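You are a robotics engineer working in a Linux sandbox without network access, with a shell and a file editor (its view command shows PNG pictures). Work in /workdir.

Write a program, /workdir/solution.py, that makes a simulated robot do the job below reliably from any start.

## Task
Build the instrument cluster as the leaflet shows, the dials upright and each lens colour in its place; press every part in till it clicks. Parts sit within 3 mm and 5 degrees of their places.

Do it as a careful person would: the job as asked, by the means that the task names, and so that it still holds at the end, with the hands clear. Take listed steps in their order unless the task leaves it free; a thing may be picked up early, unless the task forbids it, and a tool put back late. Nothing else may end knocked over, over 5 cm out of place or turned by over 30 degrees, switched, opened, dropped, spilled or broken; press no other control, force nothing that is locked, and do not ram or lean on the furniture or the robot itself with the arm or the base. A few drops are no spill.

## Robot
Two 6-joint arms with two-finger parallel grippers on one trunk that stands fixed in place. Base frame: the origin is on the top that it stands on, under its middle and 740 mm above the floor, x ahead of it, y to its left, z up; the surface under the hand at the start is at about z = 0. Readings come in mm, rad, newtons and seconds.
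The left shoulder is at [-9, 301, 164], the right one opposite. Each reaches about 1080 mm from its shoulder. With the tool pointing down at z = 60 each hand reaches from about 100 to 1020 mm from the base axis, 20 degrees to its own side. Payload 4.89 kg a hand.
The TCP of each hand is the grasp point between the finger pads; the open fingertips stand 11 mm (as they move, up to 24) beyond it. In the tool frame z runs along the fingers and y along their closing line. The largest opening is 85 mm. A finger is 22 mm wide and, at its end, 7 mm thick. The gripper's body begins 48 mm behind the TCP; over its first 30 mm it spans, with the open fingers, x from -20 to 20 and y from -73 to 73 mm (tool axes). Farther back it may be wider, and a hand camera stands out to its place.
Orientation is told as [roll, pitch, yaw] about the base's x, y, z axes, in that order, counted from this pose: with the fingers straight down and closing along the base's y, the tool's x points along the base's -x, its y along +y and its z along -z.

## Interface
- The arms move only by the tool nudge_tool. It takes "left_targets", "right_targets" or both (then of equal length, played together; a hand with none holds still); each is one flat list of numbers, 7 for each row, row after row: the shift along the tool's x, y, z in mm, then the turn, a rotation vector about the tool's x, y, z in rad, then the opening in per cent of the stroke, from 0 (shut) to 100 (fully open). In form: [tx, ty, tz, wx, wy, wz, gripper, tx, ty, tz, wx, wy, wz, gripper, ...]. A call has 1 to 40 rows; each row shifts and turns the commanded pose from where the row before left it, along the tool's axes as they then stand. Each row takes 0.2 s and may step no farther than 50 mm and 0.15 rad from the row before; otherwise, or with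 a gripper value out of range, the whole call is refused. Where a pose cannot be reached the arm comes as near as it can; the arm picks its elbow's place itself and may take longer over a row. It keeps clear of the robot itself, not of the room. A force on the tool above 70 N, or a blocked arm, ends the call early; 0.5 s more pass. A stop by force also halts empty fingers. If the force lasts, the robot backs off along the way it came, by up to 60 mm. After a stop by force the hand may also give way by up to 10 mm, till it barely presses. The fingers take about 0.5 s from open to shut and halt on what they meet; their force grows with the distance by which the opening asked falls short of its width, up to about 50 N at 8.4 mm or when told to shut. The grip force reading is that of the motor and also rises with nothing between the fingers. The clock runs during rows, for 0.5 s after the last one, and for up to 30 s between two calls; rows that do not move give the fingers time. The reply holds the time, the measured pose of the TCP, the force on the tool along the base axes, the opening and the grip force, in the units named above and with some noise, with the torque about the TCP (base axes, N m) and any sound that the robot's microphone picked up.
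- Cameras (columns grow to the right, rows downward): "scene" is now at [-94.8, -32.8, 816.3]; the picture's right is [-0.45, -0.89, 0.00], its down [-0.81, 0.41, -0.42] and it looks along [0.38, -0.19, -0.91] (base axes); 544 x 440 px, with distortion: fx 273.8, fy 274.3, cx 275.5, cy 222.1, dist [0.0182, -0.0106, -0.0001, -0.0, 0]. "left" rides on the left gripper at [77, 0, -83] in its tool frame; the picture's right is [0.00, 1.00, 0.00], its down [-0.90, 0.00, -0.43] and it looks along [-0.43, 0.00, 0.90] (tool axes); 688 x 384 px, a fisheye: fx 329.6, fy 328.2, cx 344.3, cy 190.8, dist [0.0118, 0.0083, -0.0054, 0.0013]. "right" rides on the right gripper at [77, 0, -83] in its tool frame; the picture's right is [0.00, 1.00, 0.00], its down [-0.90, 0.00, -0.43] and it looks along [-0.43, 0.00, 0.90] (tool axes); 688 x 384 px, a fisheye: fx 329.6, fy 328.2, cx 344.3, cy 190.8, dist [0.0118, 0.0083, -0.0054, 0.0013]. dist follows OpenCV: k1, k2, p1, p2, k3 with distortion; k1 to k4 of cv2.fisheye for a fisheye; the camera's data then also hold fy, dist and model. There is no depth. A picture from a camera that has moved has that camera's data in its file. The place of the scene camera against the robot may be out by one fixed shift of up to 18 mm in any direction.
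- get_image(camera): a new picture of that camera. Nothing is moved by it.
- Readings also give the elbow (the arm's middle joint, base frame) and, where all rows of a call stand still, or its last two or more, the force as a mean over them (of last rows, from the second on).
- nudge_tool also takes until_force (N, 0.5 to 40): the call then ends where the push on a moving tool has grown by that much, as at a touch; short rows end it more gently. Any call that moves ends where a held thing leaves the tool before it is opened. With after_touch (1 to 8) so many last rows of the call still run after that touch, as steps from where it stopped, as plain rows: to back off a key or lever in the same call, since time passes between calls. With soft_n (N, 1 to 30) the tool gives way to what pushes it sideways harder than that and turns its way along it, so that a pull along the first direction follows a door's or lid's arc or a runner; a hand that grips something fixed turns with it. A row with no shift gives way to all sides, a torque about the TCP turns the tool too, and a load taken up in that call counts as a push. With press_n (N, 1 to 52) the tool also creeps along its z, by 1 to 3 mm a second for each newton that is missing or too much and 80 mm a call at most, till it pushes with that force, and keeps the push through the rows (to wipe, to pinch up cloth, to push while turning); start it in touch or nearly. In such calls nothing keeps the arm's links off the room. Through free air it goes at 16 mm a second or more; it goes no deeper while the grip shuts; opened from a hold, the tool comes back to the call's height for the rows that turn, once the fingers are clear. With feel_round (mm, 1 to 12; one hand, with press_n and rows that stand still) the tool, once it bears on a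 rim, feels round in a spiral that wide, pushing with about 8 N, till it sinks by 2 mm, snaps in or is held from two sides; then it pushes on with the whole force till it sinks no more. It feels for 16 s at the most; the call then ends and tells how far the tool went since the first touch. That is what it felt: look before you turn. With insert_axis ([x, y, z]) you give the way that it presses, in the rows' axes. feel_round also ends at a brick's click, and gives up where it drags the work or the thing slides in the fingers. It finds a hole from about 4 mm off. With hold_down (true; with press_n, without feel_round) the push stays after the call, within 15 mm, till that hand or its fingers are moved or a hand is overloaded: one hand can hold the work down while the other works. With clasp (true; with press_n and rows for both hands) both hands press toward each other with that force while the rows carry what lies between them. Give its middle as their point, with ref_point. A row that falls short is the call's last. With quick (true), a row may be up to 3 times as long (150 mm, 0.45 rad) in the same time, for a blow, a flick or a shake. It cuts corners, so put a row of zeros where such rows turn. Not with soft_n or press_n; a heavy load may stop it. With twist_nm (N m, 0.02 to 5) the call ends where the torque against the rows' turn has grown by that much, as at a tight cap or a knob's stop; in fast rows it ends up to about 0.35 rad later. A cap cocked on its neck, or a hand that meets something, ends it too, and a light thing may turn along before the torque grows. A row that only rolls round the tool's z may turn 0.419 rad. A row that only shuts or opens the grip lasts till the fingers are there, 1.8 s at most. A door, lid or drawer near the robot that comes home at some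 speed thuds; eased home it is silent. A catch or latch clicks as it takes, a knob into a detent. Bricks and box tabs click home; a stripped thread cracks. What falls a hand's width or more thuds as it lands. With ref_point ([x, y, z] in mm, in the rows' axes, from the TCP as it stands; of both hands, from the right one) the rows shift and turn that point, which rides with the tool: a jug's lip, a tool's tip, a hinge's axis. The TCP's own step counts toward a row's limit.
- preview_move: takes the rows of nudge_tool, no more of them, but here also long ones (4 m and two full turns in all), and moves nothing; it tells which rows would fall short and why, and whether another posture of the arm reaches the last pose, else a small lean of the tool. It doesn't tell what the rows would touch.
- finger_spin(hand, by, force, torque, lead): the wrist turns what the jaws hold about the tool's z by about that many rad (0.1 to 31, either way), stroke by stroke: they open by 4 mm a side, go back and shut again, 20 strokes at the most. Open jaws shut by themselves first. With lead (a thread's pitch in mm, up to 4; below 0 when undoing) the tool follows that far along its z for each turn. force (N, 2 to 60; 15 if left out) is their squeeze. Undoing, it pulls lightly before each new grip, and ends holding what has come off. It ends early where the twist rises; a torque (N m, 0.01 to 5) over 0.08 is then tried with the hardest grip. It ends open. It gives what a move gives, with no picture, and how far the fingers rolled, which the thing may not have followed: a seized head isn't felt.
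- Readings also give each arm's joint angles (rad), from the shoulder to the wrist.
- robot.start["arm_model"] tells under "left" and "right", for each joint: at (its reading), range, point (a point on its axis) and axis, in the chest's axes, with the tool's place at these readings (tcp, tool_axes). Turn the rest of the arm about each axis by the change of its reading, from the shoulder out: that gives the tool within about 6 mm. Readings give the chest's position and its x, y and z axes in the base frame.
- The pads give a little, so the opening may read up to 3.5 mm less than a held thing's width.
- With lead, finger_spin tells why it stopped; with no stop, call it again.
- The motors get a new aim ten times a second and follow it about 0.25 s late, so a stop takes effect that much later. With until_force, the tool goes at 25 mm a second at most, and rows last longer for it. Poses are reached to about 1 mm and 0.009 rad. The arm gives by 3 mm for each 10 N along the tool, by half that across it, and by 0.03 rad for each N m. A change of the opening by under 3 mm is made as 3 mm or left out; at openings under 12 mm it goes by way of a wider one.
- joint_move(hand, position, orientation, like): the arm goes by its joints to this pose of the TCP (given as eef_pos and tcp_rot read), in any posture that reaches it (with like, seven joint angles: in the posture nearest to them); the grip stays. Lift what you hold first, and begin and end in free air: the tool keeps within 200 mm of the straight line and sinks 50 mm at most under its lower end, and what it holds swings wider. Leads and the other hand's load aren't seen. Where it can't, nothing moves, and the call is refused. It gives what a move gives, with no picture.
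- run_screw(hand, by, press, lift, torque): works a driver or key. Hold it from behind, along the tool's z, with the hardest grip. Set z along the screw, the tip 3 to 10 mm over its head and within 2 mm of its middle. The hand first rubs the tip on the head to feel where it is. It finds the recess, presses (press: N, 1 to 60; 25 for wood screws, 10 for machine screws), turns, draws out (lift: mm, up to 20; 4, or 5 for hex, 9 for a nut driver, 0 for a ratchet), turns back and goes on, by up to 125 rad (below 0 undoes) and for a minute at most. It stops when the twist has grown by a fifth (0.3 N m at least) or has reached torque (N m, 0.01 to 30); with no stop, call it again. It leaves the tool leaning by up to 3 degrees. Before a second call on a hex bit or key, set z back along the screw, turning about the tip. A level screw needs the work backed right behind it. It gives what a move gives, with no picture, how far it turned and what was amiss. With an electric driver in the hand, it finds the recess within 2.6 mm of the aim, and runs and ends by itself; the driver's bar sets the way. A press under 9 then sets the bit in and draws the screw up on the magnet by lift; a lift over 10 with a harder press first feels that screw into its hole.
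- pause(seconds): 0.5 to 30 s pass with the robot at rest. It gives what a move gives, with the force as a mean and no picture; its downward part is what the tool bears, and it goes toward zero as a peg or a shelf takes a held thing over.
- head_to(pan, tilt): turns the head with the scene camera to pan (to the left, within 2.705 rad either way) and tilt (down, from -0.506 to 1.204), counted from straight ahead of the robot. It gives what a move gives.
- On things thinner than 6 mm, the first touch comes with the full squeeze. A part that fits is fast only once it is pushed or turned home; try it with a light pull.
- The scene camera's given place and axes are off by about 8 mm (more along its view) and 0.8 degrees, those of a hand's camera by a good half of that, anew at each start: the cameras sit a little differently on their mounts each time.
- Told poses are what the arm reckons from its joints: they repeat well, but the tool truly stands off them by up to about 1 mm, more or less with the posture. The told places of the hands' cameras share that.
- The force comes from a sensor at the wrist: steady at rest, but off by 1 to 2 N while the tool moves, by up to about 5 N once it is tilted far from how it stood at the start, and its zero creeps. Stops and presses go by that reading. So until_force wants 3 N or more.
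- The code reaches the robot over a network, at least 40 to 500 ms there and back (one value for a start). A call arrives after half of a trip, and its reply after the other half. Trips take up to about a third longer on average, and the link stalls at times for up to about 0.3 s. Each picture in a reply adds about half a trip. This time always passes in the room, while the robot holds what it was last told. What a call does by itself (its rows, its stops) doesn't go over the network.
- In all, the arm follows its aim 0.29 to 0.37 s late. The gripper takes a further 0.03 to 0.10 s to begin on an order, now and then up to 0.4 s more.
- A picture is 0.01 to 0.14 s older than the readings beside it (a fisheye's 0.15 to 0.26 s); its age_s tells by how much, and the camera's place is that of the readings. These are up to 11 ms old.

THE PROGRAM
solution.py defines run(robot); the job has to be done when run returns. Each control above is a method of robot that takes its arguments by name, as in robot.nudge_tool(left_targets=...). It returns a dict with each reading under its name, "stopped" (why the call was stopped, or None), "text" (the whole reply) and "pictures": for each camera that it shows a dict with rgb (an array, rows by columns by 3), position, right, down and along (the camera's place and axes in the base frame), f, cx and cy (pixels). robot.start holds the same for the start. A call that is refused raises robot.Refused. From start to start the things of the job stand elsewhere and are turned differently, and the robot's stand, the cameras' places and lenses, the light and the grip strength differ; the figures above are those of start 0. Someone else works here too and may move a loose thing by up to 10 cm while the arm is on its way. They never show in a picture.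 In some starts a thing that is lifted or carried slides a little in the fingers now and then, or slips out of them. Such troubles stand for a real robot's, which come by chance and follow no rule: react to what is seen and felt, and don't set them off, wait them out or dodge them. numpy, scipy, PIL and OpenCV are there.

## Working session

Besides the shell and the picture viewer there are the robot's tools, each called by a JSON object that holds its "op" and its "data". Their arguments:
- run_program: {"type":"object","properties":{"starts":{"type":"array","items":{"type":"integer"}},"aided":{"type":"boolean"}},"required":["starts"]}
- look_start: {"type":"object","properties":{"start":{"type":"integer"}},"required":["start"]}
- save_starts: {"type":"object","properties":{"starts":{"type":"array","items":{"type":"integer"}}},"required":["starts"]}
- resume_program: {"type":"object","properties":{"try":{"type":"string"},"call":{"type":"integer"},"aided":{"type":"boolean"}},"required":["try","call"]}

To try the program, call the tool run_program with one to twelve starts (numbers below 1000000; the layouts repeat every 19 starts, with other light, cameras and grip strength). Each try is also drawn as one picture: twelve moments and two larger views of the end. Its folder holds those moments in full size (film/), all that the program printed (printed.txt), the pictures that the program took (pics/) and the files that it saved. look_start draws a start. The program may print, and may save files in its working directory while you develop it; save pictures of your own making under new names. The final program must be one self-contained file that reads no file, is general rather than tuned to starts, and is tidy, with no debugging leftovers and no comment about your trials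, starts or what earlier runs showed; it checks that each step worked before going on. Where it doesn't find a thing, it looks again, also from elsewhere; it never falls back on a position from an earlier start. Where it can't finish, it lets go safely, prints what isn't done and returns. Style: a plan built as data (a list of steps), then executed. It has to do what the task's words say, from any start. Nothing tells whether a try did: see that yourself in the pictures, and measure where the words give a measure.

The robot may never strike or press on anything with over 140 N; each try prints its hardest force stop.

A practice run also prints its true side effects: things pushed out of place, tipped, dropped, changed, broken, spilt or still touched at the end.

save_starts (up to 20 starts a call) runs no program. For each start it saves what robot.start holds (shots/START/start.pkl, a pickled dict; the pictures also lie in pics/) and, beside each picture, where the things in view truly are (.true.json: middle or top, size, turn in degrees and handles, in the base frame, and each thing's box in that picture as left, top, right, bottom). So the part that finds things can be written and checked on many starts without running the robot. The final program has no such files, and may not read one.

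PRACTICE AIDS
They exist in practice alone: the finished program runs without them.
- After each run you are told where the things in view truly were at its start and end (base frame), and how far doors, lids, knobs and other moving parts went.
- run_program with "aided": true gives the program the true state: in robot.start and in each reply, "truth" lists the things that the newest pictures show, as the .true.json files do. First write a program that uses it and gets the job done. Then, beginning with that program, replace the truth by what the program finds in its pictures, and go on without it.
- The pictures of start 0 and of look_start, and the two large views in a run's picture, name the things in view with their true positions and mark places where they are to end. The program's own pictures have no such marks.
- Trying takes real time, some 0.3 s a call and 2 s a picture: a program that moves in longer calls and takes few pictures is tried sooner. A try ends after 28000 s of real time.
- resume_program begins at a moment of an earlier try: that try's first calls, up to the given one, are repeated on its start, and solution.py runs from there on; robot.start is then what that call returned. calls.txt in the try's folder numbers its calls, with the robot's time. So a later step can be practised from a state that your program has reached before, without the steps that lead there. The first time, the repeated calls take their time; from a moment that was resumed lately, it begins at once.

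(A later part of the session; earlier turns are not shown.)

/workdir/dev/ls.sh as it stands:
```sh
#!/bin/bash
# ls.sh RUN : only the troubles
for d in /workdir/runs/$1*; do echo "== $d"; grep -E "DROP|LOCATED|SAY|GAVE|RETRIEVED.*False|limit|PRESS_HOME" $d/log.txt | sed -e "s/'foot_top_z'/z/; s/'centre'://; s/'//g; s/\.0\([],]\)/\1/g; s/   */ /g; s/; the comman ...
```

{"op": "run_program", "data": {"starts": [87,88,91,92,93,94], "aided": true}}

```text
start 87: the program ran to its end; ended at 948 s after 508 calls; force stops 0; side effects: none; picture: runs/045_start87/film.png
truly, at the start (base frame, mm): warning bulb middle [471.0, -220.0, 6.0], turned -57.0 degrees; warning bulb middle [292.0, 40.0, 6.0], turned 74.0 degrees; warning bulb middle [194.0, -18.0, 6.0], turned 161.0 degrees; warning bulb middle [136.0, 7.0, 6.0], turned -112.0 degrees; warning bulb middle [487.0, -329.0, 6.0], turned -162.0 degrees; speedometer middle [121.0, -102.0, 13.0], turned 123.0 degrees; fuel gauge middle [431.0, -44.0, 13.0], turned -157.0 degrees; cluster cover middle [281.0, -453.0, 20.0], turned 172.0 degrees; large bezel middle [264.0, -66.0, 7.0], turned -70.0 degrees; small bezel middle [418.0, -154.0, 7.0], turned -31.0 degrees; orange lens middle [294.0, -130.0, 8.0], turned 91.0 degrees; green lens middle [441.0, -321.0, 8.0], turned -67.0 degrees; blue lens middle [262.0, -193.0, 8.0], turned 179.0 degrees; red lens middle [271.0, -310.0, 8.0], turned -90.0 degrees; orange lens middle [410.0, -447.0, 8.0], turned -55.0 degrees; leaflet middle [622.0, -305.0, 133.0], turned -89.0 degrees
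truly, at the end (base frame, mm): warning bulb middle [307.0, -223.0, 32.0], turned 58.0 degrees; warning bulb middle [307.0, -319.0, 32.0], turned 58.0 degrees; warning bulb middle [307.0, -255.0, 32.0], turned 61.0 degrees; warning bulb middle [307.0, -287.0, 32.0], turned 60.0 degrees; speedometer middle [356.0, -220.0, 29.0], turned -91.0 degrees; fuel gauge middle [356.0, -297.0, 29.0], turned -88.0 degrees; cluster cover middle [339.0, -255.0, 42.0], turned -90.0 degrees; large bezel middle [354.0, -220.0, 50.0], turned -97.0 degrees; small bezel middle [354.0, -297.0, 50.0], turned -44.0 degrees; orange lens middle [307.0, -191.0, 51.0], turned 76.0 degrees; green lens middle [307.0, -223.0, 51.0], turned -52.0 degrees; blue lens middle [307.0, -255.0, 51.0], turned -121.0 degrees; red lens middle [307.0, -287.0, 51.0], turned -75.0 degrees; orange lens middle [307.0, -319.0, 51.0], turned -85.0 degrees; leaflet middle [622.0, -305.0, 133.0], turned -89.0 degrees; friction plate middle [275.0, -635.0, 12.0], turned -90.0 degrees
The bulb for socket 1: the fingers closed to 0 mm instead of 24.
calls 508 clock 947.9 cpu 65

start 88: the program ran to its end; ended at 1398 s after 740 calls; force stops 0; side effects: none; picture: runs/045_start88/film.png
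truly, at the start (base frame, mm): warning bulb middle [419.0, -279.0, 6.0], turned 51.0 degrees; warning bulb middle [367.0, -298.0, 6.0], turned 165.0 degrees; warning bulb middle [310.0, -22.0, 6.0], turned -65.0 degrees; warning bulb middle [206.0, -249.0, 6.0], turned -153.0 degrees; warning bulb middle [429.0, -94.0, 6.0], turned 19.0 degrees; speedometer middle [106.0, 25.0, 13.0], turned 146.0 degrees; fuel gauge middle [67.0, -290.0, 13.0], turned -77.0 degrees; cluster cover middle [223.0, -415.0, 20.0], turned -92.0 degrees; large bezel middle [243.0, -47.0, 7.0], turned -73.0 degrees; small bezel middle [376.0, 108.0, 7.0], turned 109.0 degrees; orange lens middle [418.0, -51.0, 8.0], turned -120.0 degrees; green lens middle [365.0, -198.0, 8.0], turned -30.0 degrees; blue lens middle [341.0, -372.0, 8.0], turned -98.0 degrees; red lens middle [235.0, -303.0, 8.0], turned -91.0 degrees; orange lens middle [379.0, -415.0, 8.0], turned -42.0 degrees; leaflet middle [580.0, -223.0, 133.0], turned -89.0 degrees
truly, at the end (base frame, mm): warning bulb middle [257.0, -237.0, 32.0], turned 61.0 degrees; warning bulb middle [257.0, -173.0, 32.0], turned -14.0 degrees; warning bulb middle [257.0, -141.0, 32.0], turned 114.0 degrees; warning bulb middle [257.0, -205.0, 32.0], turned 59.0 degrees; warning bulb middle [257.0, -269.0, 32.0], turned 59.0 degrees; speedometer middle [306.0, -170.0, 29.0], turned -89.0 degrees; fuel gauge middle [306.0, -247.0, 29.0], turned -89.0 degrees; cluster cover middle [289.0, -205.0, 42.0], turned -90.0 degrees; large bezel middle [304.0, -170.0, 50.0], turned -98.0 degrees; small bezel middle [304.0, -247.0, 50.0], turned 82.0 degrees; orange lens middle [257.0, -269.0, 51.0], turned -89.0 degrees; green lens middle [257.0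, -173.0, 51.0], turned -13.0 degrees; blue lens middle [257.0, -205.0, 51.0], turned -23.0 degrees; red lens middle [257.0, -237.0, 51.0], turned -136.0 degrees; orange lens middle [257.0, -141.0, 51.0], turned 48.0 degrees; leaflet middle [580.0, -223.0, 133.0], turned -89.0 degrees
The speedometer for the left well: stopped in row 8 (right hand): the held thing left the tool; the commanded pose is now the measured one.
The cover for the housing: stopped in row 15 (right hand): the held thing left the tool; the commanded pose is now the measured one.
calls 740 clock 1397.8 cpu 128

start 91: the program ran to its end; ended at 921 s after 481 calls; force stops 0; side effects: none; picture: runs/045_start91/film.png
truly, at the start (base frame, mm): warning bulb middle [276.0, 25.0, 6.0], turned 151.0 degrees; warning bulb middle [246.0, -165.0, 6.0], turned -135.0 degrees; warning bulb middle [271.0, -323.0, 6.0], turned 146.0 degrees; warning bulb middle [386.0, -379.0, 6.0], turned 78.0 degrees; speedometer middle [268.0, -48.0, 13.0], turned -168.0 degrees; fuel gauge middle [71.0, -97.0, 13.0], turned -84.0 degrees; cluster cover middle [254.0, -467.0, 20.0], turned -6.0 degrees; large bezel middle [386.0, -102.0, 7.0], turned -1.0 degrees; small bezel middle [399.0, -9.0, 7.0], turned 150.0 degrees; orange lens middle [169.0, -122.0, 8.0], turned 50.0 degrees; green lens middle [140.0, -295.0, 8.0], turned -8.0 degrees; blue lens middle [180.0, -232.0, 8.0], turned 67.0 degrees; red lens middle [453.0, -384.0, 8.0], turned -158.0 degrees; orange lens middle [436.0, -163.0, 8.0], turned 127.0 degrees; friction plate middle [408.0, -635.0, 12.0], turned -90.0 degrees; leaflet middle [618.0, -289.0, 133.0], turned -92.0 degrees
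truly, at the end (base frame, mm): warning bulb middle [307.0, -223.0, 32.0], turned 60.0 degrees; warning bulb middle [307.0, -287.0, 32.0], turned 59.0 degrees; warning bulb middle [307.0, -255.0, 32.0], turned 61.0 degrees; warning bulb middle [307.0, -319.0, 32.0], turned 61.0 degrees; speedometer middle [356.0, -220.0, 29.0], turned -90.0 degrees; fuel gauge middle [356.0, -297.0, 29.0], turned -88.0 degrees; cluster cover middle [339.0, -255.0, 42.0], turned -90.0 degrees; large bezel middle [354.0, -220.0, 50.0], turned -15.0 degrees; small bezel middle [354.0, -297.0, 50.0], turned 122.0 degrees; orange lens middle [307.0, -191.0, 51.0], turned 62.0 degrees; green lens middle [307.0, -223.0, 51.0], turned 100.0 degrees; blue lens middle [307.0, -255.0, 51.0], turned 109.0 degrees; red lens middle [307.0, -287.0, 51.0], turned -140.0 degrees; orange lens middle [307.0, -319.0, 51.0], turned 53.0 degrees; leaflet middle [618.0, -289.0, 133.0], turned -92.0 degrees; friction plate middle [275.0, -635.0, 12.0], turned -90.0 degrees
The green lens for hole 2: the fingers closed to 0 mm instead of 22.
calls 481 clock 920.7 cpu 62

start 92: the program ran to its end; ended at 909 s after 505 calls; force stops 1, the hardest at 70 N; side effects: none; picture: runs/045_start92/film.png
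truly, at the start (base frame, mm): warning bulb middle [413.0, -350.0, 6.0], turned -143.0 degrees; warning bulb middle [458.0, -346.0, 6.0], turned 162.0 degrees; warning bulb middle [517.0, -506.0, 6.0], turned 152.0 degrees; warning bulb middle [80.0, -115.0, 6.0], turned 49.0 degrees; warning bulb middle [271.0, -127.0, 6.0], turned 96.0 degrees; speedometer middle [198.0, -108.0, 13.0], turned 121.0 degrees; fuel gauge middle [321.0, -76.0, 13.0], turned 1.0 degrees; cluster cover middle [267.0, -466.0, 20.0], turned -93.0 degrees; large bezel middle [457.0, -182.0, 7.0], turned -170.0 degrees; small bezel middle [285.0, 13.0, 7.0], turned -24.0 degrees; orange lens middle [442.0, -399.0, 8.0], turned -74.0 degrees; green lens middle [260.0, -310.0, 8.0], turned -52.0 degrees; blue lens middle [473.0, -247.0, 8.0], turned 35.0 degrees; red lens middle [403.0, -468.0, 8.0], turned -59.0 degrees; orange lens middle [133.0, -290.0, 8.0], turned -104.0 degrees; friction plate middle [408.0, -635.0, 12.0], turned -90.0 degrees
truly, at the end (base frame, mm): warning bulb middle [307.0, -287.0, 32.0], turned 61.0 degrees; warning bulb middle [307.0, -255.0, 32.0], turned 60.0 degrees; warning bulb middle [307.0, -223.0, 32.0], turned 58.0 degrees; warning bulb middle [307.0, -319.0, 32.0], turned 59.0 degrees; warning bulb middle [307.0, -191.0, 32.0], turned 83.0 degrees; speedometer middle [356.0, -220.0, 29.0], turned -88.0 degrees; fuel gauge middle [356.0, -297.0, 29.0], turned -90.0 degrees; cluster cover middle [339.0, -255.0, 42.0], turned -90.0 degrees; large bezel middle [354.0, -220.0, 50.0], turned -169.0 degrees; small bezel middle [354.0, -297.0, 50.0], turned -67.0 degrees; orange lens middle [307.0, -319.0, 51.0], turned -119.0 degrees; green lens middle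 [307.0, -223.0, 51.0], turned -36.0 degrees; blue lens middle [307.0, -255.0, 51.0], turned 95.0 degrees; red lens middle [307.0, -287.0, 51.0], turned -28.0 degrees; orange lens middle [307.0, -191.0, 51.0], turned -86.0 degrees; leaflet middle [623.0, -254.0, 133.0], turned -91.0 degrees
The bulb for socket 4: the fingers closed to 0 mm instead of 24.
The orange lens for hole 1: the fingers closed to 0 mm instead of 22.
calls 505 clock 908.7 cpu 69

start 93: the program ran to its end; ended at 1080 s after 600 calls; force stops 0; side effects: none; picture: runs/045_start93/film.png
truly, at the start (base frame, mm): warning bulb middle [276.0, -70.0, 6.0], turned -12.0 degrees; warning bulb middle [139.0, -161.0, 6.0], turned -117.0 degrees; warning bulb middle [307.0, 27.0, 6.0], turned -145.0 degrees; warning bulb middle [493.0, -475.0, 6.0], turned -42.0 degrees; warning bulb middle [122.0, -205.0, 6.0], turned -71.0 degrees; speedometer middle [433.0, 83.0, 13.0], turned 41.0 degrees; fuel gauge middle [226.0, 6.0, 13.0], turned 168.0 degrees; cluster cover middle [280.0, -425.0, 20.0], turned -90.0 degrees; large bezel middle [250.0, 99.0, 7.0], turned 179.0 degrees; small bezel middle [48.0, -104.0, 7.0], turned 166.0 degrees; orange lens middle [475.0, -351.0, 8.0], turned -34.0 degrees; green lens middle [427.0, -237.0, 8.0], turned -107.0 degrees; blue lens middle [372.0, -362.0, 8.0], turned -11.0 degrees; red lens middle [77.0, -288.0, 8.0], turned -164.0 degrees; orange lens middle [463.0, -173.0, 8.0], turned 47.0 degrees; leaflet middle [616.0, -207.0, 133.0], turned -92.0 degrees
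truly, at the end (base frame, mm): warning bulb middle [307.0, -205.0, 32.0], turned 59.0 degrees; warning bulb middle [307.0, -173.0, 32.0], turned 58.0 degrees; warning bulb middle [307.0, -237.0, 32.0], turned 61.0 degrees; warning bulb middle [307.0, -141.0, 32.0], turned -28.0 degrees; warning bulb middle [307.0, -269.0, 32.0], turned 63.0 degrees; speedometer middle [356.0, -170.0, 29.0], turned -89.0 degrees; fuel gauge middle [356.0, -247.0, 29.0], turned -88.0 degrees; cluster cover middle [339.0, -205.0, 42.0], turned -90.0 degrees; large bezel middle [354.0, -170.0, 50.0], turned 136.0 degrees; small bezel middle [354.0, -247.0, 50.0], turned 94.0 degrees; orange lens middle [307.0, -141.0, 51.0], turned 41.0 degrees; green lens middle [307.0, -173.0, 51.0], turned -106.0 degrees; blue lens middle [307.0, -205.0, 51.0], turned 61.0 degrees; red lens middle [307.0, -237.0, 51.0], turned -30.0 degrees; orange lens middle [307.0, -269.0, 51.0], turned 92.0 degrees; leaflet middle [616.0, -207.0, 133.0], turned -92.0 degrees
The speedometer for the left well: stopped in row 12 (right hand): the held thing left the tool; the commanded pose is now the measured one.
calls 600 clock 1079.6 cpu 90

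start 94: the program ran to its end; ended at 842 s after 435 calls; force stops 0; side effects: none; picture: runs/045_start94/film.png
truly, at the start (base frame, mm): warning bulb middle [392.0, -17.0, 6.0], turned 147.0 degrees; warning bulb middle [373.0, -407.0, 6.0], turned -28.0 degrees; warning bulb middle [412.0, -284.0, 6.0], turned 7.0 degrees; warning bulb middle [168.0, -22.0, 6.0], turned 71.0 degrees; warning bulb middle [416.0, -375.0, 6.0], turned 143.0 degrees; speedometer middle [279.0, -55.0, 13.0], turned -135.0 degrees; fuel gauge middle [152.0, -171.0, 13.0], turned 14.0 degrees; cluster cover middle [248.0, -465.0, 20.0], turned -85.0 degrees; large bezel middle [165.0, -316.0, 7.0], turned 94.0 degrees; small bezel middle [431.0, -106.0, 7.0], turned -17.0 degrees; orange lens middle [454.0, -489.0, 8.0], turned -156.0 degrees; green lens middle [434.0, -220.0, 8.0], turned 157.0 degrees; blue lens middle [112.0, -250.0, 8.0], turned 88.0 degrees; red lens middle [484.0, -381.0, 8.0], turned -130.0 degrees; orange lens middle [463.0, -286.0, 8.0], turned -5.0 degrees; clutch spring middle [337.0, -741.0, 12.0], turned -90.0 degrees
truly, at the end (base frame, mm): warning bulb middle [307.0, -255.0, 32.0], turned 61.0 degrees; warning bulb middle [307.0, -319.0, 32.0], turned 60.0 degrees; warning bulb middle [307.0, -223.0, 32.0], turned 59.0 degrees; warning bulb middle [307.0, -287.0, 32.0], turned 60.0 degrees; warning bulb middle [307.0, -191.0, 32.0], turned -74.0 degrees; speedometer middle [356.0, -220.0, 29.0], turned -89.0 degrees; fuel gauge middle [356.0, -297.0, 29.0], turned -89.0 degrees; cluster cover middle [339.0, -255.0, 42.0], turned -90.0 degrees; large bezel middle [354.0, -220.0, 50.0], turned -144.0 degrees; small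 bezel middle [354.0, -297.0, 50.0], turned -45.0 degrees; orange lens middle [307.0, -191.0, 51.0], turned -66.0 degrees; green lens middle [307.0, -223.0, 51.0], turned 148.0 degrees; blue lens middle [307.0, -255.0, 51.0], turned 58.0 degrees; red lens middle [307.0, -287.0, 51.0], turned -115.0 degrees; orange lens middle [308.0, -319.0, 51.0], turned -64.0 degrees; leaflet middle [626.0, -323.0, 133.0], turned -91.0 degrees
calls 435 clock 842.3 cpu 59
```

```bash
cd /workdir; dev/ls.sh 045
```

```text
== /workdir/runs/045_start87
 210 392   the fingers closed to 0 mm instead of 24.
 279 541 PRESS_HOME speedometer True
 381 726 PRESS_HOME large bezel True
 508 948 SAY calls 508 clock 947.9
== /workdir/runs/045_start88
 245 470   stopped in row 8 (right hand): the held thing left the tool
 343 643 LOCATED speedometer [139.9 16.3 13. ] axis [0.04 0. 1. ] tilt 0 score 2.1 TRUE { [139, 15, 13], yaw: 124, tilt: 0, z: [0, 26]}
 343 643 RETRIEVED speedometer False
 430 840   stopped in row 15 (right hand): the held thing left the tool
 528 996 LOCATED cover [252.1 -68. 36.7] axis [ 0.96 -0.27 0.08] tilt 0 score 1.1 TRUE { [253, -69, 35], yaw: -106, tilt: 9, z: [-1, 71]}
 559 1052 LOCATED cover [319.8 20.7 20.8] axis [0.87 0.5 0. ] tilt 0 score 6.0 TRUE { [321, 21, 20], yaw: -60, tilt: 0, z: [0, 40]}
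 559 1052 RETRIEVED cover False
 590 1116 PRESS_HOME cover True
 740 1398 SAY calls 740 clock 1397.8
== /workdir/runs/045_start91
 376 721   the fingers closed to 0 mm instead of 22.
 481 921 SAY calls 481 clock 920.7
== /workdir/runs/045_start92
 102 168   the fingers closed to 0 mm instead of 24.
 299 561 {press_n: 52} [ 355.5 -261. 72.1] F [-1. 1. 1.] w 0.0 [heard: snap] stopped in row 3 (right hand): the force on the tool passed its limit at 70 N (the readings are from after the st
 303 565 PRESS_HOME cover True
 354 641 PRESS_HOME large bezel True
 426 775   the fingers closed to 0 mm instead of 22.
 505 909 SAY calls 505 clock 908.7
== /workdir/runs/045_start93
 261 485   stopped in row 12 (right hand): the held thing left the tool
 354 621 LOCATED speedometer [423.2 -19.1 14. ] axis [-0.04 0. 1. ] tilt 0 score 2.8 TRUE { [424, -17, 13], yaw: 11, tilt: 0, z: [0, 26]}
 354 621 RETRIEVED speedometer False
 419 761 PRESS_HOME cover True
 474 844 PRESS_HOME large bezel True
 600 1080 SAY calls 600 clock 1079.6
== /workdir/runs/045_start94
 435 842 SAY calls 435 clock 842.3
```

```bash
cd /workdir; wc -l src/*.py; ls; ls dev
```

```text
   87 src/a_geometry.py
  201 src/b_arm.py
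  124 src/c_view.py
  294 src/d_parts.py
  152 src/e_find.py
  219 src/e_stray.py
   88 src/f_bench.py
  205 src/g_plan.py
  434 src/h_work.py
 1804 total
__pycache__
cases
dev
pics
runs
shots
solution.py
src
start0
base0.py
base1.py
build.sh
cal4.pkl
cal7.pkl
d1.py
d2.py
d3.py
d4.py
d5.py
data.py
det.pkl
e1.py
ed.py
lay.py
lg.sh
ls.sh
lt.sh
m1.py
m2.py
m3.py
m4.py
m5.py
m6.py
map_c.pkl
map_d.pkl
mkcases.py
p1.py
p10.py
p11.py
p12.py
p2.py
p3.py
p4.py
p5.py
p6.py
p7.py
p8.py
p9.py
prog.py
q1.py
q10.py
q11.py
q2.py
q3.py
q4.py
q5.py
q6.py
q7.py
q8.py
q9.py
resume.sh
s1.py
s2.py
sheet.py
stray.py
sv.py
t_close.py
t_drop.py
t_log.py
t_map.py
t_prep.py
t_survey.py
t_topple.py
tools.py
v.py
```

```bash
cd /workdir; cat src/a_geometry.py src/b_arm.py
```

```text
"""Build the instrument cluster with the right arm, guided by its hand camera and its wrist force."""
import copy
import functools
import itertools
from dataclasses import dataclass, field, replace

import cv2
import numpy as np
from scipy import ndimage
from scipy.optimize import least_squares
from scipy.spatial.distance import cdist
from scipy.spatial.transform import Rotation

# ---------------------------------------------------------------------------------------------
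# Poses: 4 x 4 matrices in the base frame, in mm and rad
# ---------------------------------------------------------------------------------------------

UP = np.array([0.0, 0.0, 1.0])
FINGERS_DOWN = np.diag([-1.0, 1.0, -1.0])


class Trouble(Exception):
    """Something did not go as it should; the message says what."""


def wrap(angle):
    return (angle + np.pi) % (2 * np.pi) - np.pi


def unit(vectors):
    return vectors / np.linalg.norm(vectors, axis=-1, keepdims=True)


def heading(angle):
    return np.array([np.cos(angle), np.sin(angle), 0.0])


def about_z(angle):
    c, s = np.cos(angle), np.sin(angle)
    return np.array([[c, -s, 0.0], [s, c, 0.0], [0.0, 0.0, 1.0]])


def about_y(angle):
    c, s = np.cos(angle), np.sin(angle)
    return np.array([[c, 0.0, s], [0.0, 1.0, 0.0], [-s, 0.0, c]])


def attitude(yaw, lean=0.0):
    """Tool axes with the closing line level and the wrist leaning toward the heading yaw."""
    return about_z(yaw) @ about_y(lean) @ FINGERS_DOWN


def pose(place, axes=np.eye(3)):
    result = np.eye(4)
    result[:3, :3], result[:3, 3] = axes, place
    return result


def inverse(frame):
    return pose(-frame[:3, :3].T @ frame[:3, 3], frame[:3, :3].T)


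def carry(frame, points):
    """Points given in a frame, told in that frame's parent."""
    return np.asarray(points, float) @ frame[:3, :3].T + frame[:3, 3]


def shifted(frame, by):
    return pose(frame[:3, 3] + by, frame[:3, :3])


def turn_between(first, second):
    """Rotation vector from one pose to another, in the axes of the first."""
    return Rotation.from_matrix(first[:3, :3].T @ second[:3, :3]).as_rotvec()


def turned(frame, rotation_vector):
    return pose(frame[:3, 3], frame[:3, :3] @ Rotation.from_rotvec(rotation_vector).as_matrix())


def between(first, second, step, turn):
    """Poses along the straight way, without the first, at most step and turn apart."""
    shift, rotation = second[:3, 3] - first[:3, 3], turn_between(first, second)
    count = int(max(1, np.ceil(np.linalg.norm(shift) / step), np.ceil(np.linalg.norm(rotation) / turn)))
    return [shifted(turned(first, rotation * k / count), shift * k / count) for k in range(1, count + 1)]


# ---------------------------------------------------------------------------------------------
# The arm
# ---------------------------------------------------------------------------------------------

STROKE, PAD_WIDTH, SPIN_LIMIT, ROLL_LIMIT = 85.0, 22.0, 2.92, 1.2
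UPPER_ARM, FOREARM, SIDE_OFFSET, WRIST_LINK, WRIST_TO_TCP = 425.0, 392.0, 134.0, 100.0, 242.0
BASE_OVERHANG = 100.0


def fingertip(opening):
    """How far the fingertips stand beyond the TCP."""
    return float(np.interp(opening, [12, 25, 42, 59, 72, 85], [24.1, 23.9, 22.3, 19.3, 15.7, 11.0]))


def balls(start, end, radius, spacing=20.0):
    """A capsule as rows of (x, y, z, radius)."""
    count = int(np.linalg.norm(np.subtract(end, start)) / spacing) + 2
    return np.column_stack([np.linspace(start, end, count), np.full(count, radius)])


@functools.lru_cache
def gripper_shape(opening):
    """Balls that fill the gripper and its camera, in the tool frame."""
    tip, half = fingertip(opening), opening / 2
    shape = [balls([0, 0, -105], [0, 0, -130], 42), balls([0, -22, -80], [0, 22, -80], 18, 12),
             balls([45, -14, -92], [45, 14, -92], 16), balls([82, -14, -100], [82, 14, -100], 18),
             [[*(40 * heading(angle) - 86 * UP), 8] for angle in np.radians(range(0, 360, 18))]]
    for side in (-1, 1):
        for x in (-10, -5, 0, 5, 10):
            shape.append(balls([x, side * (half + 1), tip - 1], [x, side * (half + 6), tip - 1], 1, 3))
        for x in (-7.5, -2.5, 2.5, 7.5):
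            shape.append(balls([x, side * (half + 3.5), tip - 3.5], [x, side * (half + 3.5), tip - 38], 3.5, 5))
        for x in (-4, 4):
            shape.append(balls([x, side * (half + 7.5), tip - 14], [x, side * (half + 10), tip - 38], 3.5, 5))
        knuckle, crank = [side * (half + 25.5), tip - 51], [side * (55 + 0.17 * half), -64 - 0.54 * half]
        for x in (-8, 8):
            shape.append(balls([x, side * (half + 8), tip - 44], [x, *knuckle], 6.5, 7))
            shape.append(balls([x, *knuckle], [x, *crank], 7, 9))
            shape.append(balls([x, *crank], [x, side * 30, -84], 8, 12))
        for x in (-14, 0, 14):
            shape.append(balls([x, side * (half + 7.5), tip - 45], [x, side * 13, -77], 6, 7))
    return np.vstack(shape)


def placed(frame, shape):
    return np.column_stack([carry(frame, shape[:, :3]), shape[:, 3]])


def gap(first, second):
    """The least room between two sets of balls."""
    return (cdist(first[:, :3], second[:, :3]) - first[:, 3:] - second[:, 3]).min()


HEAD_POST = np.vstack([balls([0, 0, -10], [0, 0, 20], 54), balls([0, 0, 20], [0, 0, 90], 38),
                       balls([0, 0, 100], [-40, 0, 800], 26)]
                      + [balls([-40, y, 102], [64, y, 102], 15, 12) for y in (-18, 0, 18)])


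class Linkage:
    """An arm's links. A posture is (pan, reach of the wrist, TCP height, pitch, roll, spin)."""

    def __init__(self, start, side):
        self.inward, self.others = 1 if side == "right" else -1, HEAD_POST
        first_joint = start["arm_model"][side]["point"][0]
        self.shoulder = np.array(start["chest position"]) + np.array(first_joint) @ np.array(start["chest axes"])
        foot = self.shoulder * [1, 1, 0]
        collar = [[*(foot + (BASE_OVERHANG - 22) * heading(angle) + 52 * UP), 22] for angle in np.radians(range(0, 360, 12))]
        self.base = np.vstack([balls(foot, foot + 10 * UP, 76), collar, balls(foot, self.shoulder + 20 * UP, 62)])

    def posture(self, tool):
        along = tool[:3, 2]
        wrist = tool[:3, 3] - WRIST_TO_TCP * along - self.shoulder
        reach = np.sqrt(max(wrist[0] ** 2 + wrist[1] ** 2 - SIDE_OFFSET ** 2, 0.0))
        pan = np.arctan2(wrist[1], wrist[0]) - self.inward * np.arctan2(SIDE_OFFSET, reach)
        ahead, aside = heading(pan), heading(pan + self.inward * np.pi / 2)
        pitch = np.arctan2(along @ ahead, -along[2])
        link = ahead * np.cos(pitch) + UP * np.sin(pitch)
        spin = np.arctan2(link @ tool[:3, 1], -link @ tool[:3, 0])
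        return np.array([pan, reach, tool[2, 3], pitch, np.arcsin(along @ aside), spin])

    def tool(self, posture):
        pan, reach, height, pitch, roll, spin = posture
        ahead, aside = heading(pan), heading(pan + self.inward * np.pi / 2)
        link = ahead * np.cos(pitch) + UP * np.sin(pitch)
        along = (ahead * np.sin(pitch) - UP * np.cos(pitch)) * np.cos(roll) + aside * np.sin(roll)
        across = np.cross(link, along)
        axes = np.column_stack([across * np.sin(spin) - link * np.cos(spin),
                                across * np.cos(spin) + link * np.sin(spin), along])
        place = self.shoulder + reach * ahead + SIDE_OFFSET * aside + WRIST_TO_TCP * along
        return pose([place[0], place[1], height], axes)

    def joints(self, tool):
        """Elbow, end of the forearm and the wrist's two bends, and the direction of the shoulder's axis."""
        pan, _, _, pitch, _, _ = self.posture(tool)
        ahead, aside = heading(pan), heading(pan + self.inward * np.pi / 2)
        wrist = tool[:3, 3] - WRIST_TO_TCP * tool[:3, 2]
        middle = wrist - WRIST_LINK * (ahead * np.cos(pitch) + UP * np.sin(pitch))
        out, rise = (middle - self.shoulder) @ ahead, middle[2] - self.shoulder[2]
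        span = max(np.hypot(out, rise), 50.0)
        bend = np.arccos(min(1.0, (UPPER_ARM ** 2 + span ** 2 - FOREARM ** 2) / (2 * UPPER_ARM * span)))
        lift = np.arctan2(rise, out) + bend
        elbow = self.shoulder + UPPER_ARM * (ahead * np.cos(lift) + UP * np.sin(lift))
        return elbow, middle - SIDE_OFFSET * aside, middle, wrist, aside

    def links(self, tool):
        """Balls for base and upper arm, and balls for forearm and wrist, at this pose of the tool."""
        elbow, first, middle, wrist, aside = self.joints(tool)
        inner = [self.base, balls(self.shoulder, self.shoulder + 158 * aside, 62),
                 balls(self.shoulder + 138 * aside, elbow + 138 * aside, 52)]
        outer = [balls(first, elbow, 50, 30), balls(first - 8 * aside, middle, 50), balls(middle, wrist, 50),
                 balls(wrist - 20 * tool[:3, 2], wrist + 100 * tool[:3, 2], 46)]
        return np.vstack(inner), np.vstack(outer)

    def room(self, tool, shape):
        """The room that arm and hand leave to the robot itself; below 0 where the arm cannot stand so."""
        _, first, _, wrist, _ = self.joints(tool)
        first_out, wrist_out = (np.linalg.norm(joint - np.minimum(self.shoulder, [np.inf, np.inf, joint[2]]))
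                                for joint in (first, wrist))
        roll, spin = np.abs(self.posture(tool)[4:])
        limits = min(3 * (first_out - 149), 3 * (wrist_out - 201), 200 * (SPIN_LIMIT - spin), 200 * (ROLL_LIMIT - roll))
        if limits < 0:
            return limits
        (inner, outer), hand = self.links(tool), placed(tool, shape)
        return min(limits, gap(inner, hand), 2 * gap(self.others, np.vstack([outer, hand])) - 8)

    def swing(self, first, second):
        """Poses of a swing round the arm's own base, on which no joint winds up."""
        a, b = self.posture(first), self.posture(second)
        count = int(np.ceil(np.max(np.abs(b - a) / [0.09, 35, 35, 0.1, 0.1, 0.12]))) or 1
        return [self.tool(a + (b - a) * k / count) for k in range(1, count)] + [second]


class Hand:
    """One arm with its gripper. Rows count from the commanded pose, so that is tracked as aim."""

    def __init__(self, robot, side):
        self.robot, self.side, self.clicks, self.pops = robot, side, 0, 0
        self.read(robot.start)
        self.aim, self.opening = self.pose, min(self.width, STROKE)

    def read(self, reply):
        axes = Rotation.from_euler("xyz", reply[self.side + "_tcp_rot"]).as_matrix() @ FINGERS_DOWN
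        self.pose = pose(reply[self.side + "_eef_pos"], axes)
        self.force = np.array(reply[self.side + "_wrist_force"], float)
        self.width = reply[self.side + "_grip_width"]
        self.stopped = reply["stopped"]
        self.clicks += "snap" in reply["text"]
        self.pops += "pop" in reply["text"]

    def rows(self, poses):
        rows = []
        for last, here in zip([self.aim] + poses, poses):
            shift = last[:3, :3].T @ (here[:3, 3] - last[:3, 3])
            rows += [*shift, *turn_between(last, here), 100 * self.opening / STROKE]
        return {self.side + "_targets": [float(value) for value in rows]}

    def move(self, *goals, opening=None, step=45.0, rest=0, **options):
        """Go through the goals on straight ways; tell whether that ran to its end."""
        if opening is not None:
            self.opening = float(np.clip(opening, 0, STROKE))
        poses = [self.aim]
        for goal in goals:
            poses += between(poses[-1], goal, step, 0.14)
        poses = poses[1:] + [poses[-1]] * rest
        for first in range(0, len(poses), 40):
            part = poses[first:first + 40]
            self.read(self.robot.nudge_tool(**self.rows(part), **options))
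            self.track(part[-1], lost=bool(self.stopped) or "press_n" in options)
            if self.stopped:
                return False
        return True

    def settle(self, goal, point, within=0.4):
        """Work off the arm's play until the point, given in the tool frame, stands where the goal puts it."""
        for _ in range(6):
            turn = turn_between(self.pose, goal)
            miss = carry(goal, point) - carry(self.pose, point)
            if np.hypot(*miss[:2]) < within and np.linalg.norm(turn) < 0.03 * within:
                return
            self.move(shifted(turned(self.aim, 0.6 * turn), 0.7 * miss), rest=1)

    def track(self, aim, lost):
        """Keep the believed aim within the arm's play of the measured pose, less what it gives."""
        along = self.pose[:3, 2]
        load = self.force if np.linalg.norm(self.force) > 4 else np.zeros(3)
        free = shifted(self.pose, -0.15 * (load + along * (along @ load)))
        shift, rotation = aim[:3, 3] - free[:3, 3], turn_between(free, aim)
        play = 0.0 if lost else 1.0
        self.aim = shifted(turned(free, np.clip(rotation, -0.012 * play, 0.012 * play)),
                           np.clip(shift, -1.2 * play, 1.2 * play))

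    def can_go(self, goals):
        """Ask the robot whether the arm gets through the goals without meeting itself."""
        keep = np.unique(np.linspace(0, len(goals) - 1, 40).round().astype(int))
        try:
            reply = self.robot.preview_move(**self.rows([goals[k] for k in keep]))
        except self.robot.Refused:
            return False
        return "every row is in reach" in reply["text"]
```

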